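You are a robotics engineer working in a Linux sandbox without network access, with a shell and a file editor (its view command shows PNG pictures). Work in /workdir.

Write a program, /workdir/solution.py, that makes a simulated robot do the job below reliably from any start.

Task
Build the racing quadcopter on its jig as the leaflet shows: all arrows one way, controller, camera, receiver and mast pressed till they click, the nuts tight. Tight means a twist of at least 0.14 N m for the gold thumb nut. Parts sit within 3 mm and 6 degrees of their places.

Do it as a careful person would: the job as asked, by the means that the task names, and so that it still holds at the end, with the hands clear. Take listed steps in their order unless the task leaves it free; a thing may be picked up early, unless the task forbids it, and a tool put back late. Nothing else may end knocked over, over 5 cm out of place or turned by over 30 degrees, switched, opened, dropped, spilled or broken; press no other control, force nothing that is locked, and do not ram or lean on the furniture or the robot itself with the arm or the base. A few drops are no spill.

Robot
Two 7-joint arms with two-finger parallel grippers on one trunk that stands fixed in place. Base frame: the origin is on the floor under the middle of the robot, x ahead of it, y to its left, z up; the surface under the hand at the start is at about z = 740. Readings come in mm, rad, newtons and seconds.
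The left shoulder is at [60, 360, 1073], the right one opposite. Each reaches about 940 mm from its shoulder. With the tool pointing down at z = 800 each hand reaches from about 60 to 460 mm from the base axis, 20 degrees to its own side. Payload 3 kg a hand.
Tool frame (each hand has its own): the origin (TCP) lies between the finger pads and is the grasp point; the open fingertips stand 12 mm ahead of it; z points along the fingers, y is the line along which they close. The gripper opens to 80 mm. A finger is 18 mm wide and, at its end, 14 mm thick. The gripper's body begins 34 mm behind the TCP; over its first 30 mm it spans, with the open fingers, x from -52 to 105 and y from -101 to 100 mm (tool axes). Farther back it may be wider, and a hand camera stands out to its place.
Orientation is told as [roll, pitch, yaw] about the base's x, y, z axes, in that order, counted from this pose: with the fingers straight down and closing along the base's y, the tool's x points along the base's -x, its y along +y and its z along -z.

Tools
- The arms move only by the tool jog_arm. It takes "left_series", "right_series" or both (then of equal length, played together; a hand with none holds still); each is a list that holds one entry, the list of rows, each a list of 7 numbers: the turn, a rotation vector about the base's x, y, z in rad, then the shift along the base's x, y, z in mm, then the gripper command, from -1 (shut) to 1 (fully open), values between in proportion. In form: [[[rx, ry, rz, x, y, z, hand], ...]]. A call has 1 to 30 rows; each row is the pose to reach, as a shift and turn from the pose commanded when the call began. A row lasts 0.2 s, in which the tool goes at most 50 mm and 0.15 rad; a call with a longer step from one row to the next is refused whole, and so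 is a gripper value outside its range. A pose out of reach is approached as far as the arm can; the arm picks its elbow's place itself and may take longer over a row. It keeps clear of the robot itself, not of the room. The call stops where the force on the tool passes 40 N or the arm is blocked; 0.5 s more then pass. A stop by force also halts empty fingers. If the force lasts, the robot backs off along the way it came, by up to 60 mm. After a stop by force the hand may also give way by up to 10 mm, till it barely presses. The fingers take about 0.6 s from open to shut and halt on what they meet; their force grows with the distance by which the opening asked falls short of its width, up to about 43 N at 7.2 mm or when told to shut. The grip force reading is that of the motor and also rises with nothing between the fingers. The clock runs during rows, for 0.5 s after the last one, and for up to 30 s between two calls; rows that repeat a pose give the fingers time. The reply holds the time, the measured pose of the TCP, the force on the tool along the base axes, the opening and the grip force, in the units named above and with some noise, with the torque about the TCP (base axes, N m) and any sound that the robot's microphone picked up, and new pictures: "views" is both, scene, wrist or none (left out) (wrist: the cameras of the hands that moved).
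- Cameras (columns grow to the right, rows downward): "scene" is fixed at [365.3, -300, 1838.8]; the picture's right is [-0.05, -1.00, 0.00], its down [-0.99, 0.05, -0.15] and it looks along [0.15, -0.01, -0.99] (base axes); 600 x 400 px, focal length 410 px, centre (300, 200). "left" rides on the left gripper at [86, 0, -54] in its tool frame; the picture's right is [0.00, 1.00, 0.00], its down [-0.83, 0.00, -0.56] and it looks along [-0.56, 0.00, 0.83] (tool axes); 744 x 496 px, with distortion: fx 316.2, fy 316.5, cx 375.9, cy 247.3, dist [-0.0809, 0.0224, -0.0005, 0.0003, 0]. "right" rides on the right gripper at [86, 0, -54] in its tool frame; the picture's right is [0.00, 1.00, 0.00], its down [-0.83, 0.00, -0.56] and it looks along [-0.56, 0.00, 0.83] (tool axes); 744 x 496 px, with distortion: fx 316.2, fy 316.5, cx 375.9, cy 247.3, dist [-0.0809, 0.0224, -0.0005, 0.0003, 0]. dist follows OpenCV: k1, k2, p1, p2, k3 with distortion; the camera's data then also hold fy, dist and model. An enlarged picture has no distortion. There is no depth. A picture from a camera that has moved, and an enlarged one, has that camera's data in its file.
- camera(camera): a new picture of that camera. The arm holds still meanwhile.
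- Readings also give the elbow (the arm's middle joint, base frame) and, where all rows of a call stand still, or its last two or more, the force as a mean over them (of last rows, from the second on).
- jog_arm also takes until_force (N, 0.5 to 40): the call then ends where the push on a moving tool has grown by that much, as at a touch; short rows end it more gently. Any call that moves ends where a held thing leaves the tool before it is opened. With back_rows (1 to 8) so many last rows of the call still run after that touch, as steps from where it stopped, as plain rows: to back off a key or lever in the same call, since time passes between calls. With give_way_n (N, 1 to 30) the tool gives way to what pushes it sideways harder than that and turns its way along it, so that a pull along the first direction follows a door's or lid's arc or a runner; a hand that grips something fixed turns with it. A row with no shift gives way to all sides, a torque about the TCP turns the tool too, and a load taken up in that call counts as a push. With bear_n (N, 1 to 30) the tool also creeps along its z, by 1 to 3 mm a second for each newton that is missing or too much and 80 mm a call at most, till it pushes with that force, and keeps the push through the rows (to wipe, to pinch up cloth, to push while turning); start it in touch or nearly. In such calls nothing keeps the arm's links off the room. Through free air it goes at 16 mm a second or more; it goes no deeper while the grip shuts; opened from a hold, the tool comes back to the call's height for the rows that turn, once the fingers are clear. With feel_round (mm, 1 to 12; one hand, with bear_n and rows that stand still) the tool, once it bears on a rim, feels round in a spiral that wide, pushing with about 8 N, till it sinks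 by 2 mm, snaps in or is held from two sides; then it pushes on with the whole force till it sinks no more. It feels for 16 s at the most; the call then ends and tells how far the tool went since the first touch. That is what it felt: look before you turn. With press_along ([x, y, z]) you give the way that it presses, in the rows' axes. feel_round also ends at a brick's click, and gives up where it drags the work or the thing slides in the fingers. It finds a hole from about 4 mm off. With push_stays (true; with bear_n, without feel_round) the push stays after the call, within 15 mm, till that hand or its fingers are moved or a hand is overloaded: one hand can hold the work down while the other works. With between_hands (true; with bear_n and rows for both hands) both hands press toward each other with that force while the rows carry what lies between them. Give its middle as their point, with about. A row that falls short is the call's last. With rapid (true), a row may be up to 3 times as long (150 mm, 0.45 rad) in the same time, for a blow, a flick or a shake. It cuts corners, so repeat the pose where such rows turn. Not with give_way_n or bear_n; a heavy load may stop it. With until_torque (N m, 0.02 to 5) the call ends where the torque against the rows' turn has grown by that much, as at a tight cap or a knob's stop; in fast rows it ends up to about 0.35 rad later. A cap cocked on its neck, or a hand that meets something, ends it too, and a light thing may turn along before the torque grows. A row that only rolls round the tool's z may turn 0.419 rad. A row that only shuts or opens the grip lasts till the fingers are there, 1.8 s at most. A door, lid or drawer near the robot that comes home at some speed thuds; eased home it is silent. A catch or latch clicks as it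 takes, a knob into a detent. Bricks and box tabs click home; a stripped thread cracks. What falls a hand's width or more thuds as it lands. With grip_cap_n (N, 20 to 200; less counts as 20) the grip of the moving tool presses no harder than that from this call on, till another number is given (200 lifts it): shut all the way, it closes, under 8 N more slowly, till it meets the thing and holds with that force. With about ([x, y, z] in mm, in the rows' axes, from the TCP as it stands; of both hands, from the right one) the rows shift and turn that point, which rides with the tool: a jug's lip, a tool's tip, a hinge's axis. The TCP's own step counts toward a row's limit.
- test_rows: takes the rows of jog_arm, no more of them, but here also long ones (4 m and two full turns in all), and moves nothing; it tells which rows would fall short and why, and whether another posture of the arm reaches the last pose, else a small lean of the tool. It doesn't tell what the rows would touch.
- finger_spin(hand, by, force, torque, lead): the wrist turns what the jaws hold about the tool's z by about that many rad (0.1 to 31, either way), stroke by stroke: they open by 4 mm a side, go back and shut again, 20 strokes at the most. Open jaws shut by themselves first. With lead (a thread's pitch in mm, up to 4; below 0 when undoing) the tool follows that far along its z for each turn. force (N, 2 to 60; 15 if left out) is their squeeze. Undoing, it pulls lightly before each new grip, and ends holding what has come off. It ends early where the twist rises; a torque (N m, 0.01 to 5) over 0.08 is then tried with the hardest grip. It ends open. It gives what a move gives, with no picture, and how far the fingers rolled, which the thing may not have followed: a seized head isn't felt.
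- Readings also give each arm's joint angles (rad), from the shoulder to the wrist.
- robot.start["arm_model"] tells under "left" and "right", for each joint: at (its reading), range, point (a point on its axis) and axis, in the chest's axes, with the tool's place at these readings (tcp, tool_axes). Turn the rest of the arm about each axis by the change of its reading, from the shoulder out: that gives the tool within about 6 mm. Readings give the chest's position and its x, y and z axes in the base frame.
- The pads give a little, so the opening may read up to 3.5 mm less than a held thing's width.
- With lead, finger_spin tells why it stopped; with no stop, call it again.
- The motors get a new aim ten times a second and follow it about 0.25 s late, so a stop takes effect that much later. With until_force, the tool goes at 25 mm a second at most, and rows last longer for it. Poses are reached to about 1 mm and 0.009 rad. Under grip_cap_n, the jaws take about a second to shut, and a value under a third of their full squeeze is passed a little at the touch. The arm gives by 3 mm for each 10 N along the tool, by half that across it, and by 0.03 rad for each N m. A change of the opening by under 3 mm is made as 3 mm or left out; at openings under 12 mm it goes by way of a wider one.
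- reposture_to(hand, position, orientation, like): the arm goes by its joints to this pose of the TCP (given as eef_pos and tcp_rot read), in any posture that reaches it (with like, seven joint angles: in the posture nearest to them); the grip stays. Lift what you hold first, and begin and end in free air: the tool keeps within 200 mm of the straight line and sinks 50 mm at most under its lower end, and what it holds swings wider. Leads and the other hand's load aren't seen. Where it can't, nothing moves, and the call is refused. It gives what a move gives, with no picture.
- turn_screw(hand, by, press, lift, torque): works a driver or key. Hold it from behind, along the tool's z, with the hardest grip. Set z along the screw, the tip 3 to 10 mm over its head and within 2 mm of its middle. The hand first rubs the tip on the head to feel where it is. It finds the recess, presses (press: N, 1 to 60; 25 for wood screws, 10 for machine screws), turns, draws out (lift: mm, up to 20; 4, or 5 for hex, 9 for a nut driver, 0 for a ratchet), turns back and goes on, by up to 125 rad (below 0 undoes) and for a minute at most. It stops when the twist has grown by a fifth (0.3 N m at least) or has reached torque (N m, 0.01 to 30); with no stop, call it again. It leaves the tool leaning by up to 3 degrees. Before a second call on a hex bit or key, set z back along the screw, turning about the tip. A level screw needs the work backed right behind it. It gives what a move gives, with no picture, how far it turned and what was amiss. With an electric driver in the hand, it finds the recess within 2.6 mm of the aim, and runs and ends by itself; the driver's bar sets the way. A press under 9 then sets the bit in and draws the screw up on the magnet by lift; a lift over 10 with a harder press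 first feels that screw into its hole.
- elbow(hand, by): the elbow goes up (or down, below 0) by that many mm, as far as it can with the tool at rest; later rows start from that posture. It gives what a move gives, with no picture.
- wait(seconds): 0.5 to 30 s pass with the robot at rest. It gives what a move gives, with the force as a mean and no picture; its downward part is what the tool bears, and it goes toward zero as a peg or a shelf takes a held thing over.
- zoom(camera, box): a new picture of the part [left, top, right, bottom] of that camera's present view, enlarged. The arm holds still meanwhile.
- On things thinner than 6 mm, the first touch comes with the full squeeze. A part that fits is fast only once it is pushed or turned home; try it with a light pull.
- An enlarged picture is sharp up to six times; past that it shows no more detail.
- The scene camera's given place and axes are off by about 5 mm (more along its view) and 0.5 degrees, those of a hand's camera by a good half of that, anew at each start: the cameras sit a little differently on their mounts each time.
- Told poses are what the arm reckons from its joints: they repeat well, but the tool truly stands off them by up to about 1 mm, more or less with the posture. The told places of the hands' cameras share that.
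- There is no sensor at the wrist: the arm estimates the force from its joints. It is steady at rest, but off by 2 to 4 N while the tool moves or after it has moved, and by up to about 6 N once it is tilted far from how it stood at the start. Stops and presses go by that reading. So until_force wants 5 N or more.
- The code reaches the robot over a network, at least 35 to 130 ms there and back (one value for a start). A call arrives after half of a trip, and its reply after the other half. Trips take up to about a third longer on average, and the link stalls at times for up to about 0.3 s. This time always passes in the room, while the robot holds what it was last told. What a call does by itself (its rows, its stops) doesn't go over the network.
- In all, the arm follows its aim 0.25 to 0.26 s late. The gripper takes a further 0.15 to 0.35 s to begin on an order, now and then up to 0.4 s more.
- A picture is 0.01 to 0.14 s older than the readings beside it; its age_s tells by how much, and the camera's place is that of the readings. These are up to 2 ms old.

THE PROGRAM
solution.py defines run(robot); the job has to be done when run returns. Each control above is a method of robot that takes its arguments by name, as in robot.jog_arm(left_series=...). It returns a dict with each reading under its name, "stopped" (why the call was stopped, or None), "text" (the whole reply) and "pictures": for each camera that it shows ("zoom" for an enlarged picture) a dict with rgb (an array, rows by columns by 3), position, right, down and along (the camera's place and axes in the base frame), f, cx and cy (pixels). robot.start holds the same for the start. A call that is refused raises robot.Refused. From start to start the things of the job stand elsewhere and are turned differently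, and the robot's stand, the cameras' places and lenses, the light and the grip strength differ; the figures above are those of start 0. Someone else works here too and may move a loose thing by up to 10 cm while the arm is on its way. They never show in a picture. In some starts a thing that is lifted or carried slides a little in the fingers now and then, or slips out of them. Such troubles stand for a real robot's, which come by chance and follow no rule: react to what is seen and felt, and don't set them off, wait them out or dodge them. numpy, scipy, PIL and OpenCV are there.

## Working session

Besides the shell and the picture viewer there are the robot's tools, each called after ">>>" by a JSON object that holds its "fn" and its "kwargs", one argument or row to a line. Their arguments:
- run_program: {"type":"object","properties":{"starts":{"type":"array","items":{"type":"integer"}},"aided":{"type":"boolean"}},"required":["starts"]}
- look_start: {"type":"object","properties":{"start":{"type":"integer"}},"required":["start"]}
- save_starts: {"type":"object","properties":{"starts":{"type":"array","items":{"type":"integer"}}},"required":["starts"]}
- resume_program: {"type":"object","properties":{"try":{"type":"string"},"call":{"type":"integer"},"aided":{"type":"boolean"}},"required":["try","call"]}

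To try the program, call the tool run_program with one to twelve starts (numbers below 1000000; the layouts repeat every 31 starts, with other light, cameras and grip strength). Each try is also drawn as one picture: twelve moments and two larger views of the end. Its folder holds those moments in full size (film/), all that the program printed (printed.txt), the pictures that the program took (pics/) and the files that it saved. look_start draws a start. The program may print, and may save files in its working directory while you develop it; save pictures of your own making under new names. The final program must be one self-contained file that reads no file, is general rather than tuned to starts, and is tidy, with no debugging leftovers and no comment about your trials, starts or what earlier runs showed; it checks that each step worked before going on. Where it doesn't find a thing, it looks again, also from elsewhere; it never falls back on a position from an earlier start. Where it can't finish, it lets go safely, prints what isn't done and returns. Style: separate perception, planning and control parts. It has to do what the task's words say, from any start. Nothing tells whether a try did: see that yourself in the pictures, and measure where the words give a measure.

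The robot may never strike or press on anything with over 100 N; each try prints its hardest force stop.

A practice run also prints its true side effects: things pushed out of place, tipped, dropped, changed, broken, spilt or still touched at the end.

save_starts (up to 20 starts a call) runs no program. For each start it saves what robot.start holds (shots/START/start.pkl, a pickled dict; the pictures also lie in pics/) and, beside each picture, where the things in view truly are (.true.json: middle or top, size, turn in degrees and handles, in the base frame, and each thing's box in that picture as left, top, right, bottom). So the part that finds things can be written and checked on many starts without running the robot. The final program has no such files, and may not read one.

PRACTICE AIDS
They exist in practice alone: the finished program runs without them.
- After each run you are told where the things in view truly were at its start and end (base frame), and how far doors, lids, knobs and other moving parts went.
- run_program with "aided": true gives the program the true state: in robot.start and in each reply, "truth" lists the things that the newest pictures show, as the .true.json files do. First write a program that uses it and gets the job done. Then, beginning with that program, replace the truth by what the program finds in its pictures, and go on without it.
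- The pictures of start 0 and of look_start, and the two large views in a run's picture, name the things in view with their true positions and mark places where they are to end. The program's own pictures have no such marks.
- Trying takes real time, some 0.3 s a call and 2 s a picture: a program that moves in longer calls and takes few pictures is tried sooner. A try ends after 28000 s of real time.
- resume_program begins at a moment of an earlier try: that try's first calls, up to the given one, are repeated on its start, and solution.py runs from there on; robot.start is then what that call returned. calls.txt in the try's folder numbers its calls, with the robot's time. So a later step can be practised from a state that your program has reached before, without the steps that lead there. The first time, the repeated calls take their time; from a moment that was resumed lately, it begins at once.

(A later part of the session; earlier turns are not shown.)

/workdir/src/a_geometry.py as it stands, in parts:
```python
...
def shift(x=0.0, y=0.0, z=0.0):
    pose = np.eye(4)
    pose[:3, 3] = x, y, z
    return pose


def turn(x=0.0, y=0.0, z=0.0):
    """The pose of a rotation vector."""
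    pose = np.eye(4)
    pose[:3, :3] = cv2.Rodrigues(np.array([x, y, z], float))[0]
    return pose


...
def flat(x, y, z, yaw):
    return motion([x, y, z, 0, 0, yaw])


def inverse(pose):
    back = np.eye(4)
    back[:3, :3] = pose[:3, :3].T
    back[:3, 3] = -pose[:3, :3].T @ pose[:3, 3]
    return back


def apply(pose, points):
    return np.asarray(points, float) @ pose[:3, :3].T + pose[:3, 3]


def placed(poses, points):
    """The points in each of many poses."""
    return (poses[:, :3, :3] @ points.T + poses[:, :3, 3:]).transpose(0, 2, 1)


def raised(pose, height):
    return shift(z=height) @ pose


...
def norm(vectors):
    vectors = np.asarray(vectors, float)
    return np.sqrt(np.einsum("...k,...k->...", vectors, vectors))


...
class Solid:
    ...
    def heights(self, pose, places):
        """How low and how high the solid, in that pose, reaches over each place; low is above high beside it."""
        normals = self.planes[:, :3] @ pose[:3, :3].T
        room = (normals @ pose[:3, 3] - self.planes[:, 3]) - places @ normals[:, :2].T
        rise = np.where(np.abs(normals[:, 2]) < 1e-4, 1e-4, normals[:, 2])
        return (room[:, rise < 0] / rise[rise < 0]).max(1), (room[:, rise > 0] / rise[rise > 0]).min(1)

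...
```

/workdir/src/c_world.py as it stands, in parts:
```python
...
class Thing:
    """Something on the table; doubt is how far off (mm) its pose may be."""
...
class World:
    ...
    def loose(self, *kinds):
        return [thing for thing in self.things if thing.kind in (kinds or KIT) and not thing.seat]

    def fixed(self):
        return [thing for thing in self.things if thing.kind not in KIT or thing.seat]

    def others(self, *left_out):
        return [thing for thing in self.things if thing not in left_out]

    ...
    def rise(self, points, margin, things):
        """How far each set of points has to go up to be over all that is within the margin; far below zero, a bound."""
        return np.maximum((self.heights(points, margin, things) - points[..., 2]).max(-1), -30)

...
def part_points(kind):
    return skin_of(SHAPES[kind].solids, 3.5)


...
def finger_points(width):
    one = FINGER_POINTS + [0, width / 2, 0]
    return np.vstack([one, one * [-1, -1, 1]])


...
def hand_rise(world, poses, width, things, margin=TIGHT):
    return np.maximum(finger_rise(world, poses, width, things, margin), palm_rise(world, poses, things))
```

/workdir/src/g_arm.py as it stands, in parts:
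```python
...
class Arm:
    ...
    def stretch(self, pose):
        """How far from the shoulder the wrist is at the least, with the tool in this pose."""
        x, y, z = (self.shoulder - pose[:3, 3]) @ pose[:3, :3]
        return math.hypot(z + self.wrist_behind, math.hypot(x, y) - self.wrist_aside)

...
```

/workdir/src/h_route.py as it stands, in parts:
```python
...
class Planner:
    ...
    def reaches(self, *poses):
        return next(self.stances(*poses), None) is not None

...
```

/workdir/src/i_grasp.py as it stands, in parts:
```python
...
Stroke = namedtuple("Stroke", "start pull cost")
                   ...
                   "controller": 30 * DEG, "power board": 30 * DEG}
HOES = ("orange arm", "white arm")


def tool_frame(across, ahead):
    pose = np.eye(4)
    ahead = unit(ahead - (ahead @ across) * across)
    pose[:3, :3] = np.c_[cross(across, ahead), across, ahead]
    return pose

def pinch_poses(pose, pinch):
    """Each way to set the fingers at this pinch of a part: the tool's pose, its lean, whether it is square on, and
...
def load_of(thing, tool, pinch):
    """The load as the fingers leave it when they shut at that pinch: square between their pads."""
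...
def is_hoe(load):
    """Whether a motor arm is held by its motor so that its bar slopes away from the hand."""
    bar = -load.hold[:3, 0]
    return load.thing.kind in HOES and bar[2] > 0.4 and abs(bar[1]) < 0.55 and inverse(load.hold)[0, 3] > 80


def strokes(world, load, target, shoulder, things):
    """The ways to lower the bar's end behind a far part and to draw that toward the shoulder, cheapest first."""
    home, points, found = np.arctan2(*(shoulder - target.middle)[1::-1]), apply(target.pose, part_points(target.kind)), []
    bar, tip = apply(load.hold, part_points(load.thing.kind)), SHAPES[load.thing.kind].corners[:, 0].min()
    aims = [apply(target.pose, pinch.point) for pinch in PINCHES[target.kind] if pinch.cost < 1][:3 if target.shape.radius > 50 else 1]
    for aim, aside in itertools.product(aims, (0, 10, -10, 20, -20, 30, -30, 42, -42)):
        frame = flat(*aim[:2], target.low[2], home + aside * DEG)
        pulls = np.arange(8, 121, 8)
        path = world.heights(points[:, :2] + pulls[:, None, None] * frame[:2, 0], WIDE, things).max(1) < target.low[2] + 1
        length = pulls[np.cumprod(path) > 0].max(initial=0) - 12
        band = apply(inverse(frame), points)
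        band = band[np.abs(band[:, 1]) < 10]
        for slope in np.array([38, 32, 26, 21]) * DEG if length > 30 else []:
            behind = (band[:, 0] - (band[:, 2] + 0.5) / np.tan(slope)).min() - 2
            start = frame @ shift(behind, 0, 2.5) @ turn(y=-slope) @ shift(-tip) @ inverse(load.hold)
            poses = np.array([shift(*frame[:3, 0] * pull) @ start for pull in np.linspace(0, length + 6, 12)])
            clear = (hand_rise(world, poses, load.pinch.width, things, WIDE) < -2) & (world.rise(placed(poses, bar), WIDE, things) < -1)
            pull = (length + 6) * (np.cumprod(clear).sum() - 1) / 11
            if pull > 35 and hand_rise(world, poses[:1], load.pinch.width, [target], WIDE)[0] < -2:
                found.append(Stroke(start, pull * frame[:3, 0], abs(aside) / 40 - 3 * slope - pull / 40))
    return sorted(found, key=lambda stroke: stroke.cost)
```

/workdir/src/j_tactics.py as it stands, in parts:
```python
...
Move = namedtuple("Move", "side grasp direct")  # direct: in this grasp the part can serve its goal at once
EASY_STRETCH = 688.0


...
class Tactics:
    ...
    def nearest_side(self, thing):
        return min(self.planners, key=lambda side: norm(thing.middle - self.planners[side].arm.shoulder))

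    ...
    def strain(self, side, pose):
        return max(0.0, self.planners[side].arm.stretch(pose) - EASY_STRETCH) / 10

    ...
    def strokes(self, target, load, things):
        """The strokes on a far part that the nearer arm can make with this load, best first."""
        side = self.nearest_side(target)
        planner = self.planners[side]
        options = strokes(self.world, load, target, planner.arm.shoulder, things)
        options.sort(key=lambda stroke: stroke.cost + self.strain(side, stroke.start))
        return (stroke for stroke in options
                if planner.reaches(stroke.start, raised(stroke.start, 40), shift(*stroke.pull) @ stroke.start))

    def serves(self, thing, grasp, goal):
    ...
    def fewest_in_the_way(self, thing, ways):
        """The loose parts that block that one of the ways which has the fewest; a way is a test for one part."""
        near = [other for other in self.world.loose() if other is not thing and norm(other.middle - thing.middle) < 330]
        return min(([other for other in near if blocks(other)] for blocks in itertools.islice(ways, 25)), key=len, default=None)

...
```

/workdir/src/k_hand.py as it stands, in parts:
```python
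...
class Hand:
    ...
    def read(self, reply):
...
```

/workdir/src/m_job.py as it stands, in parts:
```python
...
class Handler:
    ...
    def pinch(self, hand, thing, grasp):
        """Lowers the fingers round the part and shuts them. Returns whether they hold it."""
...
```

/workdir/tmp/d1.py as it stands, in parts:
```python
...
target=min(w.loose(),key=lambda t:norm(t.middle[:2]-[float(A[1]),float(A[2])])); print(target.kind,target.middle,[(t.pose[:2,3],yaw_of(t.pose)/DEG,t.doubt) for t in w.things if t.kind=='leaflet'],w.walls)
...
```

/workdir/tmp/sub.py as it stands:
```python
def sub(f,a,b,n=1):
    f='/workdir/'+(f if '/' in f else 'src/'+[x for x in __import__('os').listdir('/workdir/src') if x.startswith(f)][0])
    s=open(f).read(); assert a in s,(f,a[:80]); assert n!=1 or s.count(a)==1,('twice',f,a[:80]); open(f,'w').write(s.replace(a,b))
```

View /workdir/tmp/o.png

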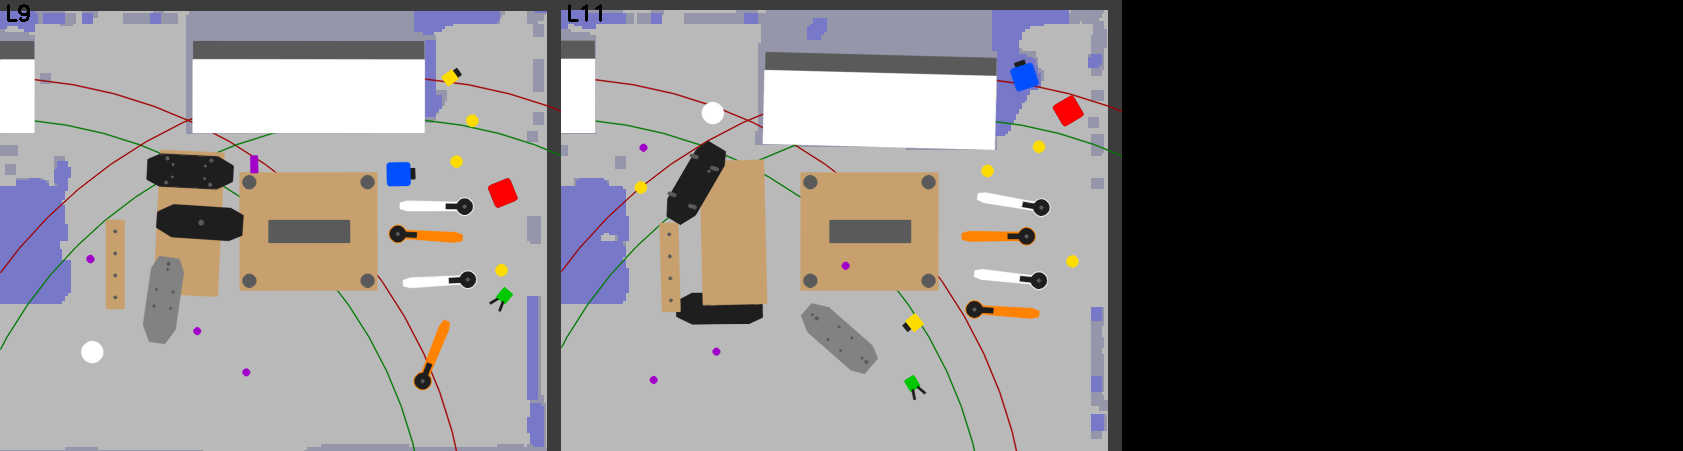

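```bash
cd /workdir; export OMP_NUM_THREADS=1; cat src/g_arm.py | head -60; cat tmp/d1.py | cut -c1-300; python3 tmp/d1.py 11 934 -501 2>&1 | head -30 | cut -c1-200
```

```text
# =====================================================================================
# Planning, part 1: an arm's kinematics
# =====================================================================================

WRIST_REACH = 710.0
BALL = unit(np.array([p for p in itertools.product((-1, -0.4, 0.4, 1), repeat=3) if np.abs(p).max() == 1]
                     + [*np.eye(3), *-np.eye(3)]))
BALL_RADII = np.array([85, 85, 58, 58, 50, 52, 54, 70, 66, 58, 54, 65, 65, 50.0])
BALL_SWAYS = np.array([1, 1, 0.5, 0.5, 0.1, 0.1, 0.1, 1, 1, 0.8, 0.6, 0, 0, 0])  # how much each one moves with the elbow


class Arm:
    """Of the seven joints, the third one swivels the elbow; it is chosen, and the other six follow from the tool's pose."""

    def __init__(self, start, side):
        self.side, model = side, start["arm_model"][side]
        frame, origin = np.array(start["chest axes"]), np.array(start["chest position"])
        self.rest, self.limits = np.array(model["at"]), np.array(model["range"])
        points, axes = np.array(model["point"]) @ frame + origin, unit(np.array(model["axis"]) @ frame)
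        self.tool = shift(*np.array(model["tcp"]) @ frame + origin)
        self.tool[:3, :3] = Rotation.from_matrix((np.array(model["tool_axes"]) @ frame).T).as_matrix()
        self.shoulder, self.sense, wrist = points[0], np.sign(axes[0, 2]), apply(inverse(self.tool), points[5])
        self.wrist_behind, self.wrist_aside = -wrist[2], norm(wrist[:2])
        self.lines = np.stack([np.c_[points, np.ones(7)], np.c_[axes, np.zeros(7)]], -1)
        self.twists = np.zeros((7, 4, 4))
        self.twists[:, :3, :3] = np.cross(axes[:, None], np.eye(3)[None]).transpose(0, 2, 1)
        self.twists[:, :3, 3] = np.cross(points, axes)
        self.squares = self.twists @ self.twists

    def forward(self, joints):
        """The tool's pose, and each joint's place and axis; also for many postures at once."""
        angles = (joints - self.rest)[..., None, None]
        links = np.eye(4) + np.sin(angles) * self.twists + (1 - np.cos(angles)) * self.squares
        for k in range(1, 7):
            links[..., k, :, :] = links[..., k - 1, :, :] @ links[..., k, :, :]
        lines = links @ self.lines
        return links[..., 6, :, :] @ self.tool, lines[..., :3, 0], lines[..., :3, 1]

    def track(self, joints, pose):
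        """The joints near these that reach the pose with the same swivel, or None."""
        for _ in range(25):
            tool, points, axes = self.forward(joints)
            spin = cv2.Rodrigues(pose[:3, :3] @ tool[:3, :3].T)[0].ravel()
            miss = np.concatenate([(pose[:3, 3] - tool[:3, 3]) / 1000, spin])
            if norm(miss[:3]) < 2e-4 and norm(spin) < 1e-3:
                return joints
            slopes = np.vstack([cross(axes, tool[:3, 3] - points).T / 1000, axes.T]) * [1, 1, 0, 1, 1, 1, 1]
            change = slopes.T @ np.linalg.solve(slopes @ slopes.T + 1e-5 * np.eye(6), miss)
            joints = joints + change * min(1, 0.5 / np.abs(change).max())
        return None

    def stretch(self, pose):
        """How far from the shoulder the wrist is at the least, with the tool in this pose."""
        x, y, z = (self.shoulder - pose[:3, 3]) @ pose[:3, :3]
        return math.hypot(z + self.wrist_behind, math.hypot(x, y) - self.wrist_aside)

    def posture(self, pose, swivel=0.0):
        """The joints that reach the pose with the elbow up, or None."""
        if self.stretch(pose) > WRIST_REACH:
            return None
import sys; A=sys.argv[1:]; sys.argv=sys.argv[:1]; __name__='x'
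exec(open('/workdir/tmp/mock.py').read())
J=setup(int(A[0])); w=world=J.world; T=J.tactics
target=min(w.loose(),key=lambda t:norm(t.middle[:2]-[float(A[1]),float(A[2])])); print(target.kind,target.middle,[(t.pose[:2,3],yaw_of(t.pose)/DEG,t.doubt) for t in w.things if t.kind=='leaflet'],w.walls)
hoe = Thing(HOES[0], np.eye(4), 0.0); pinch = PINCHES[hoe.kind][-1]
loads = [(round(lean/DEG),load_of(hoe, pose, pinch)) for pose, lean, _, _ in pinch_poses(hoe.pose, pinch)]
loads=[l for l in loads if is_hoe(l[1])]
p=T.planners['right']; shoulder=p.arm.shoulder; things=w.fixed(); res=[]
for lean,load in loads:
    home, points = np.arctan2(*(shoulder - target.middle)[1::-1]), apply(target.pose, part_points(target.kind))
    bar, tip = apply(load.hold, part_points(load.thing.kind)), SHAPES[load.thing.kind].corners[:, 0].min()
    aim=apply(target.pose,PINCHES[target.kind][0].point)
    for aside in range(-20,75,10):
        frame = flat(*aim[:2], target.low[2], home + aside * DEG)
        pulls = np.arange(8, 121, 8)
        path = world.heights(points[:, :2] + pulls[:, None, None] * frame[:2, 0], WIDE, things).max(1) < target.low[2] + 1
        length = pulls[np.cumprod(path) > 0].max(initial=0) - 12
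        band = apply(inverse(frame), points); band = band[np.abs(band[:, 1]) < 10]
        for slope in np.array([38, 32, 26, 21,16]) * DEG:
            behind = (band[:, 0] - (band[:, 2] + 0.5) / np.tan(slope)).min() - 2
            start = frame @ shift(behind, 0, 2.5) @ turn(y=-slope) @ shift(-tip) @ inverse(load.hold)
            poses = np.array([shift(*frame[:3, 0] * pull) @ start for pull in np.linspace(0, max(length,0) + 6, 12)])
            h=hand_rise(world, poses, load.pinch.width, things, WIDE); b=world.rise(placed(poses, bar), WIDE, things)
            res.append((lean,round(np.arctan2(*load.hold[[1,2],0][::1]*-1)/DEG),aside,round(slope/DEG),length,round(h[0]),round(b[0]),int(np.cumprod((h<-2)&(b<-1)).sum()),round(p.arm.stretch(start))))
res=np.array(res); print(len(res)); ok=res[(res[:,7]>2)]; print(ok[np.argsort(ok[:,8])][:14]); ok=res[res[:,8]<710]; print(ok[np.argsort(ok[:,5])][:14])
for lean,load in loads:
    if lean in (49,55):
        for st in strokes(w,load,target,shoulder,things):
            if p.arm.stretch(st.start)<710:
                print(lean,st.start[:3,3],st.pull,p.arm.stretch(st.start),p.arm.stretch(raised(st.start,40)),p.reaches(st.start),p.reaches(st.start,raised(st.start,40)),p.reaches(st.start,shift(*st.pull)@st.start))
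                for s in SWIVELS:
                    q=p.arm.posture(st.start,s)
                    if q is None: print(s,None); continue
                    m=p.arm.balls(q[None]); pts=(m[:, :, None] + BALL_RADII[:, None, None] * BALL)[0,:-3]
                    print('  ',s,q,round(p.arm.slack(q),2),(w.walls[0][1]-(pts@w.walls[0][0]).max(1)).round())
power board [ 934.16 -500.9   743.7 ] [(array([830.05, 489.08]), np.float64(0.021761205907858627), 2), (array([ 804.3 , -237.45]), np.float64(-1.4792964403111633), 2)] [(array([ 0., -1.,  0.]), np.flo
1400
[[ 55  35  10  16 108  -6  -3  12 685]
 [ 55  35  10  21 108 -16  -3  12 690]
 [ 55  35  10  26 108 -15  -3  12 700]
 [ 49  37  10  21 108  -2  -3  12 701]
 [ 55  35  10  32 108  -8  -3  12 717]
 [ 40  42  20  16 108 -21  -3   3 725]
 [ 40  42  20  21 108 -23  -3   3 734]
 [-34 -46  20  21 108  -7  -3   6 747]
 [ 40  42  20  26 108 -22  -3   3 748]
 [ 40 -23  70  38 108  -3  -3   4 751]
 [-34 -46  30  16 108 -28  -3   3 752]
 [-34  26  70  32 108  -8  -3   3 754]
 [-26 -31  40  16 108  -8  -3   3 757]
 [-34 -46  30  21 108 -28  -3   3 761]]
[[ 55  35  10  21 108 -16  -3  12 690]
 [ 55  35  10  26 108 -15  -3  12 700]
 [ 55  35  10  16 108  -6  -3  12 685]
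 [ 55  18  20  21 108  -4  -3   2 682]
 [ 55  18  20  26 108  -3  -3   2 691]
 [ 49  37  10  21 108  -2  -3  12 701]
 [ 55  18  20  16 108   4  -3   0 678]
 [ 49  37  10  16 108   6  -3   0 694]
 [ 55  18  20  32 108   8  -3   0 707]
 [ 49  20  20  21 108   9  -3   0 692]
 [ 55 -35  70  32 108   9  -3   0 698]
 [ 55   0  30  21 108  12  -3   0 676]
 [ 49  20  20  26 108  12  -3   0 703]
 [ 55   0  30  26 108  13  -3   0 683]]
```

```bash
cd /workdir; export OMP_NUM_THREADS=1; cat > tmp/d5.py <<'E'
exec(open('/workdir/tmp/d1.py').read().split('p=T.planners')[0])
p=T.planners['right']; shoulder=p.arm.shoulder; things=w.fixed()
for lean,load in loads:
    roll=round(np.arctan2(*load.hold[[1,2],0]*-1)/DEG)
    if lean!=55 or roll not in(0,18): continue
    home, points = np.arctan2(*(shoulder - target.middle)[1::-1]), apply(target.pose, part_points(target.kind))
    tip=-21; aim=apply(target.pose,PINCHES[target.kind][0].point)
    for aside in (5,10,20):
      for slope in np.array([26,21])*DEG:
        frame = flat(*aim[:2], target.low[2], home + aside * DEG)
        band = apply(inverse(frame), points); band = band[np.abs(band[:, 1]) < 10]
        behind = (band[:, 0] - (band[:, 2] + 0.5) / np.tan(slope)).min() - 2
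        start = frame @ shift(behind, 0, 2.5) @ turn(y=-slope) @ shift(-tip) @ inverse(load.hold)
        P=apply(start,PALM_POINTS); r=w.heights(P[:,:2],WIDE,things)-P[:,2]; k=r.argmax()
        print(roll,aside,round(slope/DEG),round(behind),start[:3,3].round(),round(p.arm.stretch(start)),round(r[k]),PALM_POINTS[k].round(),P[k].round())
E
python3 tmp/d5.py 11 934 -501 | cut -c1-200
```

```text
power board [ 934.16 -500.9   743.7 ] [(array([830.05, 489.08]), np.float64(0.021761205907858627), 2), (array([ 804.3 , -237.45]), np.float64(-1.4792964403111633), 2)] [(array([ 0., -1.,  0.]), np.flo
0 5 26 -48 [ 881. -499.  818.] 666 75 [ 20. -93. -34.] [ 889. -406.  857.]
0 5 21 -54 [ 880. -499.  809.] 658 74 [ 20. -93. -34.] [ 884. -405.  848.]
0 10 26 -48 [ 881. -503.  818.] 667 61 [ 20. -54. -34.] [ 881. -449.  857.]
0 10 21 -54 [ 879. -503.  809.] 660 60 [ 20. -54. -34.] [ 876. -449.  848.]
0 20 26 -48 [ 881. -512.  818.] 673 37 [ 20. -62. -34.] [ 870. -450.  857.]
0 20 21 -53 [ 880. -512.  809.] 666 38 [ 20. -62. -34.] [ 866. -451.  848.]
18 5 26 -48 [ 881. -500.  818.] 674 37 [ 20. -54. -34.] [ 873. -451.  863.]
18 5 21 -54 [ 880. -500.  809.] 665 37 [ 20. -54. -34.] [ 868. -451.  853.]
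18 10 26 -48 [ 881. -504.  818.] 678 26 [ 20. -62. -34.] [ 867. -449.  864.]
18 10 21 -54 [ 880. -504.  809.] 670 24 [ 20. -62. -34.] [ 862. -449.  854.]
18 20 26 -48 [ 881. -513.  818.] 691 -5 [ 20. -70. -34.] [ 855. -453.  865.]
18 20 21 -53 [ 880. -513.  809.] 682 -6 [ 20. -78. -34.] [ 847. -447.  855.]
```

```bash
cd /workdir; export OMP_NUM_THREADS=1; python3 tmp/d1.py 11 934 -501 2>&1 | tail -n +31 | head -20 | cut -c1-220; sed -n 60,83p src/g_arm.py
```

```text
49 [ 880.95 -504.68  808.77] [-113.99   -1.68    0.  ] 700.5144890993488 695.6049402218476 False False False
   0.0 [-0.25  1.22  0.    0.9   0.66  0.85  2.03] 0.05 [173.  86.  66. 115.  53.  26.  -1. 126. 122. 137. 137.]
   -0.3 [-0.1   1.24 -0.3   0.87  0.98  0.93  1.96] 0.12 [194. 109.  70. 116.  53.  26.  -1. 145. 136. 146. 142.]
   0.3 [-0.4   1.23  0.3   0.92  0.32  0.78  2.15] -0.07 [145.  63.  59. 113.  53.  26.  -1. 105. 105. 126. 131.]
   -0.65 [ 0.04  1.32 -0.65  0.85  1.33  1.06  1.91] 0.17 [208. 136.  73. 116.  53.  26.  -1. 162. 149. 154. 146.]
   0.65 [-0.58  1.32  0.65  0.93 -0.14  0.77  2.32] -0.24 [108.  40.  46. 107.  53.  26.  -1.  78.  83. 110. 121.]
55 [ 881.15 -505.2   817.58] [-113.99   -1.68    0.  ] 699.8207078926891 695.2253188687744 False False False
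   0.0 [-0.25  1.2   0.    0.9   0.71  0.87  2.03] 0.04 [170.  83.  60. 107.  48.  19. -10. 123. 118. 130. 130.]
   -0.3 [-0.11  1.23 -0.3   0.88  1.02  0.96  1.96] 0.11 [191. 106.  64. 108.  48.  19. -10. 141. 132. 139. 134.]
   0.3 [-0.41  1.22  0.3   0.93  0.37  0.8   2.14] -0.06 [143.  61.  54. 105.  48.  19. -10. 102. 101. 120. 124.]
   -0.65 [ 0.04  1.31 -0.65  0.86  1.36  1.08  1.92] 0.16 [206. 134.  66. 108.  48.  19. -10. 159. 145. 148. 138.]
   0.65 [-0.59  1.3   0.65  0.94 -0.08  0.77  2.31] -0.23 [105.  38.  42. 100.  48.  19. -10.  75.  80. 105. 115.]
55 [ 880.02 -505.21  808.81] [-113.99   -1.68    0.  ] 689.9109978881795 684.1108487545055 False False False
   0.0 [-0.25  1.17  0.    1.    0.84  0.76  1.88] 0.19 [173.  86.  68. 107.  48.  19. -10. 127. 121. 131. 129.]
   -0.3 [-0.09  1.2  -0.3   0.97  1.14  0.87  1.82] 0.26 [198. 113.  71. 107.  48.  19. -10. 148. 137. 141. 133.]
   0.3 [-0.42  1.19  0.3   1.02  0.49  0.68  2.  ] 0.08 [141.  59.  62. 107.  48.  19. -10. 102. 102. 120. 124.]
   -0.65 [ 0.07  1.28 -0.65  0.96  1.47  1.01  1.78] 0.3 [218. 146.  73. 106.  48.  19. -10. 170. 153. 151. 138.]
   0.65 [-0.62  1.28  0.65  1.04 -0.    0.63  2.21] -0.13 [ 97.  29.  49. 103.  48.  19. -10.  70.  77. 103. 115.]
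            return None
        behind = pose[:3, 3] - self.wrist_behind * pose[:3, 2] - self.shoulder
        joints = np.array([np.arctan2(behind[1], behind[0]) * self.sense - 0.8 * swivel, 0.5, swivel, 1.6, 0, 1.04, 0])
        tool, _, axes = self.forward(joints)
        joints[6] = np.arctan2(cross(tool[:3, 1], pose[:3, 1]) @ axes[6], tool[:3, 1] @ pose[:3, 1])
        joints = self.track(joints, pose)
        if joints is not None:
            joints[6] = self.limits[6].mean() + wrap(joints[6] - self.limits[6].mean())
        return joints

    def slack(self, joints):
        """How far (rad) the joints are from the ends of their ranges; below zero also when the arm is too stretched."""
        stretch = norm(self.forward(joints)[1][5] - self.shoulder) - WRIST_REACH
        return min((joints - self.limits[:, 0]).min(), (self.limits[:, 1] - joints).min()) - max(stretch, 0) / 10

    def balls(self, postures):
        """For each posture, the middles of the balls that cover the arm from the elbow on; the last three cover the hand."""
        tools, points, axes = self.forward(postures)
        elbow, wrist, flange, beside = points[:, 3], points[:, 5], points[:, 6], 72 * axes[:, 5] * self.sense
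        middles = [elbow + 45 * axes[:, 3], elbow - 45 * axes[:, 3], wrist, wrist + beside]
        middles += [flange - height * tools[:, :3, 2] for height in (20, 85, 150)]
        middles += [elbow + share * (wrist - elbow) + aside * beside
                    for share, aside in ((0.2, 0), (0.4, 0.2), (0.6, 0.7), (0.8, 1))]
        return np.concatenate([np.stack(middles, 1), placed(tools, np.array([(0, -55, -60), (0, 55, -60), (65, 0, -60)]))], 1)
```

```bash
cd /workdir; export OMP_NUM_THREADS=1; cat > tmp/d6.py <<'E'
exec(open('/workdir/tmp/d1.py').read().split('p=T.planners')[0])
p=T.planners['right']; shoulder=p.arm.shoulder; things=w.fixed(); res=[]
home, points = np.arctan2(*(shoulder - target.middle)[1::-1]), apply(target.pose, part_points(target.kind))
aim=apply(target.pose,PINCHES[target.kind][0].point); t0=time.time()
for lean,load in loads:
    roll=round(np.arctan2(*load.hold[[1,2],0]*-1)/DEG); bar=apply(load.hold, part_points(load.thing.kind))
    if lean<49 or roll<-1: continue
    for aside,off,slope,tipz in itertools.product(range(0,41,5),(0,9,-9),np.array([32,26,21,17,13])*DEG,(2.5,5)):
        frame = flat(*aim[:2], target.low[2], home + aside * DEG)@shift(0,off)
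        band = apply(inverse(frame), points); band = band[np.abs(band[:, 1]) < 8]
        behind = (band[:, 0] - np.maximum(band[:, 2] +1.5-tipz,0) / np.tan(slope)).min() - 2
        start = frame @ shift(behind, 0, tipz) @ turn(y=-slope) @ shift(21) @ inverse(load.hold)
        if p.arm.stretch(start)>706: continue
        h=hand_rise(w,start[None],load.pinch.width,things,WIDE)[0]; b=w.rise(placed(start[None],bar),WIDE,things)[0]
        if h>-2 or b>-1: continue
        res.append((lean,roll,aside,off,round(slope/DEG),tipz,round(behind),round(h),round(p.arm.stretch(start)),p.reaches(start),p.reaches(start,raised(start,40),shift(*frame[:3,0]*60)@start)))
res=np.array(res); print(len(res),time.time()-t0); print(res[res[:,-2]>0][:40])
E
python3 tmp/d6.py 11 934 -501 | cut -c1-200
```

```text
power board [ 934.16 -500.9   743.7 ] [(array([830.05, 489.08]), np.float64(0.021761205907858627), 2), (array([ 804.3 , -237.45]), np.float64(-1.4792964403111633), 2)] [(array([ 0., -1.,  0.]), np.flo
165 1.317749261856079
[[ 49.    0.   35.   -9.   21.    5.  -43.  -17.  679.    1.    0. ]
 [ 49.    0.   40.   -9.   26.    2.5 -45.  -11.  699.    1.    0. ]
 [ 49.    0.   40.   -9.   26.    5.  -40.  -28.  696.    1.    0. ]
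 [ 55.    0.   30.    0.   26.    5.  -39.   -6.  676.    1.    1. ]
 [ 55.    0.   30.   -9.   26.    5.  -39.   -8.  670.    1.    1. ]
 [ 55.    0.   30.   -9.   21.    5.  -42.  -11.  662.    1.    1. ]
 [ 55.    0.   30.   -9.   17.    5.  -45.  -16.  657.    1.    1. ]
 [ 55.    0.   30.   -9.   13.    5.  -51.  -10.  656.    1.    0. ]
 [ 55.    0.   35.   -9.   26.    2.5 -45.   -7.  682.    1.    0. ]
 [ 55.    0.   35.   -9.   26.    5.  -40.  -22.  677.    1.    0. ]
 [ 55.    0.   35.   -9.   21.    2.5 -49.  -11.  674.    1.    0. ]
 [ 55.    0.   35.   -9.   17.    2.5 -54.   -7.  671.    1.    0. ]
 [ 55.    0.   40.   -9.   32.    2.5 -42.  -13.  701.    1.    0. ]
 [ 55.    0.   40.   -9.   32.    5.  -38.  -23.  698.    1.    0. ]
 [ 49.   20.   15.    9.   17.    5.  -46.   -8.  672.    1.    1. ]
 [ 49.   20.   20.    0.   21.    5.  -43.  -18.  683.    1.    0. ]
 [ 49.   20.   20.    0.   17.    5.  -46.  -18.  676.    1.    0. ]
 [ 49.   20.   20.    0.   13.    5.  -52.  -11.  672.    1.    0. ]
 [ 49.   20.   20.   -9.   21.    5.  -41.  -17.  677.    1.    1. ]
 [ 49.   20.   20.   -9.   17.    5.  -44.  -17.  670.    1.    1. ]
 [ 49.   20.   20.   -9.   13.    5.  -50.  -10.  667.    1.    1. ]
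 [ 49.   20.   25.   -9.   21.    2.5 -48.  -15.  691.    1.    0. ]
 [ 49.   20.   25.   -9.   21.    5.  -41.  -28.  685.    1.    0. ]
 [ 49.   20.   25.   -9.   17.    2.5 -53.  -11.  685.    1.    0. ]
 [ 49.   20.   25.   -9.   17.    5.  -45.  -28.  678.    1.    0. ]
 [ 49.   20.   30.   -9.   26.    5.  -39.  -28.  706.    1.    0. ]
 [ 55.   18.   10.    9.   21.    5.  -41.   -7.  659.    1.    1. ]
 [ 55.   18.   10.    9.   17.    5.  -45.   -5.  654.    1.    1. ]
 [ 55.   18.   15.    0.   21.    5.  -43.  -13.  665.    1.    1. ]
 [ 55.   18.   15.    0.   17.    5.  -46.  -13.  660.    1.    1. ]
 [ 55.   18.   15.    0.   13.    5.  -52.   -5.  658.    1.    1. ]
 [ 55.   18.   15.   -9.   21.    5.  -42.   -9.  661.    1.    1. ]
 [ 55.   18.   15.   -9.   17.    5.  -45.  -10.  655.    1.    1. ]
 [ 55.   18.   15.   -9.   13.    5.  -50.   -3.  653.    1.    1. ]
 [ 55.   18.   20.    0.   26.    2.5 -45.  -10.  688.    1.    0. ]
 [ 55.   18.   20.    0.   26.    5.  -40.  -23.  683.    1.    0. ]
 [ 55.   18.   20.    0.   21.    2.5 -49.  -12.  678.    1.    0. ]
 [ 55.   18.   20.    0.   21.    5.  -43.  -28.  672.    1.    0. ]
 [ 55.   18.   20.    0.   17.    2.5 -54.   -9.  674.    1.    0. ]
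 [ 55.   18.   20.   -9.   26.    2.5 -44.   -6.  683.    1.    1. ]]
```

```bash
cd /workdir; export OMP_NUM_THREADS=1; rm -rf bak/src_ctx11_start; cp -r src bak/src_ctx11_start; cat tmp/sub.py; python3 - <<'E'
import sys; sys.path.insert(0,'tmp'); from sub import sub
s=open('src/i_grasp.py').read()
i=s.index('def strokes(world')
s=s[:i]+'''def hoe_poses(target, bearing):
    """Poses of a motor arm whose end dips behind a part, for a pull about that way, as (cost, pose, its turn from there)."""
    points, tip = apply(target.pose, part_points(target.kind)), SHAPES[HOES[0]].corners[:, 0].min()
    aims = [apply(target.pose, pinch.point) for pinch in PINCHES[target.kind] if pinch.cost < 1]
    offsets = (0, 9, -9) if 25 < target.shape.radius < 50 else (0,)
    for aim, aside, offset in itertools.product(aims[:3 if target.shape.radius > 50 else 1], STROKE_TURNS, offsets):
        frame = flat(*aim[:2], target.low[2], bearing + aside * DEG) @ shift(y=offset)
        band = apply(inverse(frame), points)
        band = band[np.abs(band[:, 1]) < 9]
        top = band[:, 2].max()
        for slope, height in itertools.product(STROKE_SLOPES, {max(top - dip, min(2.5, top / 2)) for dip in (4, 9, 50)}):
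            behind = (band[:, 0] - np.maximum(band[:, 2] + 2 - height, 0) / np.tan(slope)).min() - 2.5
            cost = abs(aside) / 40 + abs(offset) / 18 - 3 * slope + 8 / max(top - height, 3)
            yield cost, frame @ shift(behind, 0, height) @ turn(y=-slope) @ shift(-tip), aside


def strokes(world, load, target, arm, things):
    """The ways to lower the bar's end behind a far part and to draw that toward the arm's shoulder, cheapest first."""
    bearing, points = np.arctan2(*(arm.shoulder - target.middle)[1::-1]), apply(target.pose, part_points(target.kind))
    bar, distances, pulls, options = apply(load.hold, part_points(load.thing.kind)), np.arange(8, 121, 8), {}, []
    for aside in STROKE_TURNS:
        way = turn(z=bearing + aside * DEG)[:3, 0]
        free = world.heights(points[:, :2] + distances[:, None, None] * way[:2], WIDE, things).max(1) < target.low[2] + 1
        pulls[aside] = way * (distances[np.cumprod(free) > 0].max(initial=6) - 6)
    for cost, pose, aside in hoe_poses(target, bearing):
        start = pose @ inverse(load.hold)
        stretch = arm.stretch(start)
        for veer in {0, np.clip(aside, -20, 20)} if stretch < WRIST_REACH else ():
            pull = pulls[aside - veer]
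            options += [Stroke(start, pull, cost + strain(stretch) + abs(veer) / 30 - norm(pull) / 40)] * int(norm(pull) > 35)

    def clear(tools):
        return (hand_rise(world, tools, load.pinch.width, things, WIDE) < -2) & (world.rise(placed(tools, bar), WIDE, things) < -1)

    for batch in itertools.batched(sorted(options, key=lambda stroke: stroke.cost), 40):
        for start, pull, cost in itertools.compress(batch, clear(np.array([stroke.start for stroke in batch]))):
            pull = pull * np.cumprod(clear(np.array([shift(*pull * k / 11) @ start for k in range(1, 12)]))).sum() / 11
            if norm(pull) > 35 and hand_rise(world, start[None], load.pinch.width, [target], WIDE)[0] < -2:
                yield Stroke(start, pull, cost)
'''
s=s.replace('''HOES = ("orange arm", "white arm")
''','''HOES = ("orange arm", "white arm")
STROKE_TURNS, STROKE_SLOPES = range(-45, 46, 5), np.array([38, 32, 26, 21, 17]) * DEG
EASY_STRETCH = 688.0


def strain(stretch):
    return max(0.0, stretch - EASY_STRETCH) / 10
''')
open('src/i_grasp.py','w').write(s)
sub('j_','EASY_STRETCH = 688.0\n','')
sub('j_','return max(0.0, self.planners[side].arm.stretch(pose) - EASY_STRETCH) / 10','return strain(self.planners[side].arm.stretch(pose))')
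sub('j_','''        side = self.nearest_side(target)
        planner = self.planners[side]
        options = strokes(self.world, load, target, planner.arm.shoulder, things)
        options.sort(key=lambda stroke: stroke.cost + self.strain(side, stroke.start))
        return (stroke for stroke in options
                if planner.reaches(stroke.start, raised(stroke.start, 40), shift(*stroke.pull) @ stroke.start))
''','''        planner = self.planners[self.nearest_side(target)]
        for start, pull, cost in itertools.islice(strokes(self.world, load, target, planner.arm, things), 40):
            if planner.reaches(start, raised(start, 40)):
                pulls = (pull, pull * min(1, 45 / norm(pull)))
                yield from itertools.islice(
                    (Stroke(start, pull, cost) for pull in pulls if planner.reaches(start, shift(*pull) @ start)), 1)
''')
E
python3 -V; python3 -c "import itertools; print(hasattr(itertools,'batched'))"
```

```text
def sub(f,a,b,n=1):
    f='/workdir/'+(f if '/' in f else 'src/'+[x for x in __import__('os').listdir('/workdir/src') if x.startswith(f)][0])
    s=open(f).read(); assert a in s,(f,a[:80]); assert n!=1 or s.count(a)==1,('twice',f,a[:80]); open(f,'w').write(s.replace(a,b))
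Python 3.13.15
True
```

```bash
cd /workdir; export OMP_NUM_THREADS=1; python3 - <<'E'
import sys; sys.path.insert(0,'tmp'); from sub import sub
sub('i_','''    for batch in itertools.batched(sorted(options, key=lambda stroke: stroke.cost), 40):
''','''    options.sort(key=lambda stroke: stroke.cost)
    for batch in (options[first:first + 40] for first in range(0, len(options), 40)):
''')
sub('i_','''def hoe_poses(target''','''@functools.cache
def hoe_loads():
    """The best ways of holding a motor arm to draw things with."""
    hoe, pinch = Thing(HOES[0], np.eye(4), 0.0), ARM_PINCHES[-1]
    poses = [pose for pose, lean, _, _ in pinch_poses(hoe.pose, pinch) if round(lean / DEG) in (-34, 49, 55)]
    return list(filter(is_hoe, (load_of(hoe, pose, pinch) for pose in poses)))


def hoe_poses(target''')
sub('j_','''            return is_hoe(load) and any(self.strokes(goal, load, self.world.others(thing, goal)))
''','''            stroke = is_hoe(load) and next(self.strokes(goal, load, self.world.others(thing, goal)), None)
            return stroke and stroke.cost < self.least_stroke_cost(goal) + 1.5
''')
sub('j_','''    def serves(self''','''    def least_stroke_cost(self, target):
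        """What the best stroke on a far part would cost, however the motor arm had to be held for it."""
        case = "stroke", len(self.world.fixed()), *np.round(np.ravel([thing.middle for thing in [target] + self.world.loose()
                                                                     if thing.kind not in HOES]) / 4)
        if case not in self.verdicts:
            things = self.world.others(target, *self.world.loose(*HOES))
            firsts = [next(self.strokes(target, load, things), None) for load in hoe_loads()]
            self.verdicts[case] = min((stroke.cost for stroke in firsts if stroke), default=np.inf)
        return self.verdicts[case]

    def serves(self''')
sub('j_','''        hoe = Thing(HOES[0], np.eye(4), 0.0)
        pinch = PINCHES[hoe.kind][-1]
        loads = [load_of(hoe, pose, pinch) for pose, lean, _, _ in pinch_poses(hoe.pose, pinch) if round(lean / DEG) in (-34, 49, 55)]

''','')
sub('j_','''            points = np.vstack([apply(target.pose, part_points(target.kind)) + UP, apply(stroke.start, np.vstack(
                [apply(load.hold, part_points(hoe.kind)), finger_points(pinch.width), PALM_POINTS]))]) + shares * stroke.pull
''','''            hand = np.vstack([apply(load.hold, part_points(load.thing.kind)), finger_points(load.pinch.width), PALM_POINTS])
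            points = np.vstack([apply(target.pose, part_points(target.kind)) + UP, apply(stroke.start, hand)])
            points = points + shares * stroke.pull
''')
sub('j_','''        return self.fewest_in_the_way(target, (
            functools.partial(blocks, stroke=stroke, load=load) for load in filter(is_hoe, loads)
            for stroke in itertools.islice(self.strokes(target, load, self.world.fixed()), 12)))''','''        options = [(stroke, load) for load in hoe_loads()
                   for stroke in itertools.islice(self.strokes(target, load, self.world.fixed()), 3)]
        options.sort(key=lambda option: option[0].cost)
        return self.fewest_in_the_way(target, (functools.partial(blocks, stroke=stroke, load=load) for stroke, load in options))''')
E
(timeout 550 python3 tmp/mock.py 11 0 1 2 3 4 5 6 7 8 9 10 12 13 14 15 > tmp/a.txt 2>&1 &  timeout 550 python3 tmp/mock.py 16 17 18 19 20 21 22 23 24 25 26 27 28 29 30 > tmp/b.txt 2>&1; wait); cat tmp/a.txt tmp/b.txt | tr '\n' ' ' | sed 's/==/\n/g' | cut -c1-330
```

```text
 11    standof:r> control:r>-26!709 orangea:r49 HOE(power board,114,21,684) orangea:r-34 HOE(power board,66,38,666) bottomp:l> receive:r>-15 camera:r> camera:r>49 standof:l> topplat:r>-11 nut:l>-15 mast:l>-34!689 sim 858 cpu 32 
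 0    bottomp:l>-26 nut:r>49!690 powerbo:r~-15 receive:r~ camera:r>-26 camera:r>-26 sim 655 cpu 12 
 1    deckpla:r> standof:r> bottomp:l> receive:r>-26 camera:r~ camera:r>-26 standof:l>-15 standof:r>-26 nut:r>-15 mast:l> sim 741 cpu 17 
 2    nut:r>-15 bottomp:l> mast:l>28 nut:l>49!699 orangea:r40 HOE(power board,114,26,683) deckpla:r> receive:r>15 camera:r> camera:r>-26 standof:l> sim 771 cpu 21 
 3    standof:r> orangea:r40 HOE(nut,104,26,684) bottomp:l> orangea:r> whitear:r> receive:r~ camera:r>-26 standof:l>-15 nut:l>-15 mast:l> sim 755 cpu 23 
 4    standof:r> topplat:r> nut:r>-15 deckpla:l> powerbo:r>15 camera:r>49 standof:l> standof:l>-15 standof:l>15 nut:r>-15 mast:l> sim 750 cpu 20 
 5    topplat:r> deckpla:r> nut:r>-15 bottomp:l> powerbo:r> receive:r~ camera:r> camera:r>49 standof:l> standof:r>-26 nut:r>-15 mast:l>-34 sim 783 cpu 20 
 6    deckpla:r> standof:r> nut:r> orangea:r-26 HOE(power board,90,17,681) bottomp:l> powerbo:r> receive:r~-26 camera:r>40 camera:r>-26 standof:l> standof:l>-26 nut:r>-26 mast:l> sim 846 cpu 29 
 7    standof:r> nut:r>-15 whitear:r28 HOE(power board,98,17,682) bottomp:l> whitear:r>28 powerbo:r> control:r>-15 camera:r>49 mast:l>-15!689 sim 717 cpu 20 
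 8    standof:r> control:r> powerbo:r>-26!695 standof:l>-34!709 bottomp:r> camera:r~ camera:r>-26 standof:r>-34 nut:r>-15 mast:l>-15 sim 754 cpu 15 
 9    FAILED search nut 18    bottomp:r> standof:r> orangea:r40 HOE(camera,114,26,686) orangea:r>15 powerbo:r> receive:r>49 camera:r~ standof:r>-26 nut:r>-15 sim 708 cpu 18 
 10    standof:r> standof:r> bottomp:r> powerbo:r~ camera:l>-26 standof:l> standof:l>-26 topplat:l>-15 nut:l>49 sim 751 cpu 16 
 12    topplat:r> orangea:r>55 whitear:r> camera:r>-26 standof:l>-26 standof:r>-34 mast:l> sim 703 cpu 15 
 13    whitear:r40 HOE(controller,83,32,682) bottomp:l> whitear:r> deckpla:l> control:r>-15 receive:r>-15 camera:r>-26 standof:l>-34 mast:l> sim 751 cpu 20 
 14    topplat:r> nut:r>-15 nut:r>-15 orangea:r28 HOE(white arm,114,26,681) bottomp:l> orangea:r>-26 receive:r~ camera:r> camera:r>-26 standof:l> nut:l> mast:l>-26 sim 811 cpu 21 
 15    nut:r>-15 bottomp:l> whitear:r> whitear:r> deckpla:r> receive:r~-26 camera:r> camera:r>49 standof:r>-15 standof:l> topplat:l>-26 nut:r>-15 nut:l>-15 mast:l> sim 879 cpu 20 
 16    standof:r> standof:r> nut:r>49 nut:r>-15 nut:r>-15 bottomp:l> whitear:r>-15 whitear:r>-15 powerbo:r>49 receive:r~ camera:r~-26 camera:r>-26 standof:l>-26 mast:l> sim 861 cpu 22 
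 17    receive:r~55 nut:r>-15 powerbo:r~-26!690 whitear:r>-15 camera:l>-26 standof:l>-15 topplat:l> mast:l>-26 sim 738 cpu 15 
 18    standof:r> nut:r>-15 nut:r>-15 bottomp:l> orangea:r>15 deckpla:l> control:r>28!694 camera:r>-26 standof:r>-26 mast:l>15 sim 721 cpu 17 
 19    deckpla:r> mast:l>49!693 bottomp:l> orangea:r> control:r~-15 receive:r~ camera:r>49 standof:r>-15 standof:l>15 nut:r>15 sim 756 cpu 19 
 20    standof:r> orangea:r40 HOE(power board,114,38,677) orangea:r40 HOE(nut,114,21,670) bottomp:r>-26 whitear:r> deckpla:l> camera:r>-26 standof:l>!692 nut:r>-15 sim 758 cpu 24 
 21    standof:r> topplat:r> nut:r> whitear:r40 HOE(power board,98,21,683) whitear:r>15 receive:r>-15 camera:r>49 standof:r>-15 standof:l> nut:l> mast:l> sim 783 cpu 20 
 22    standof:r> mast:r>49!705 orangea:r40 HOE(receiver,114,32,687) powerbo:r~49!693 camera:r> camera:r>-26 standof:l>!689 standof:l>-15 sim 711 cpu 19 
 23    nut:r>49!695 standof:l>40!704 whitear:r40 HOE(camera,114,26,674) orangea:r> powerbo:r> receive:r>15 camera:r> camera:r>-26 standof:l> standof:l> nut:r>15 mast:l>-15 sim 829 cpu 24 
 24    camera:r~49!702 bottomp:l>-15 orangea:r>-15!689 orangea:r> camera:r>-26 standof:r>15 standof:l>-15 mast:l>-34!690 sim 729 cpu 16 
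 25    standof:r> standof:r> whitear:r>-26 bottomp:l>!690 deckpla:l> receive:r~49 camera:r> camera:r>-26 mast:l> sim 728 cpu 15 
 26    bottomp:l>!690 whitear:r> deckpla:r> camera:r~-26 camera:r>-26 standof:r>15 standof:l> nut:r>-26 mast:l>15 sim 749 cpu 14 
 27    deckpla:r> nut:r>-15 nut:r>-26!697 bottomp:r> powerbo:r>40 camera:r>49 camera:r>-26 standof:l> standof:l>-15 standof:r>-26 topplat:r> nut:l> mast:l>-34 sim 802 cpu 20 
 28    standof:r> orangea:r28 HOE(nut,45,21,684) bottomp:l> orangea:r> whitear:r> deckpla:r> powerbo:r~-15 camera:r>49 nut:r>-26 nut:r>-15 nut:r>15 mast:l>-15 sim 815 cpu 23 
 29    standof:r> standof:l>55 orangea:r28 HOE(nut,114,21,680) nut:r>49 bottomp:l> whitear:r> deckpla:r> powerbo:r> camera:r>-26 standof:l>-34 mast:l> sim 779 cpu 21 
 30    standof:r> whitear:r28 HOE(nut,45,21,677) standof:l>55!702 bottomp:l>23 powerbo:r> receive:r~ camera:r>-15 standof:l>-15 nut:r>-26 mast:l> sim 757 cpu 20 
```

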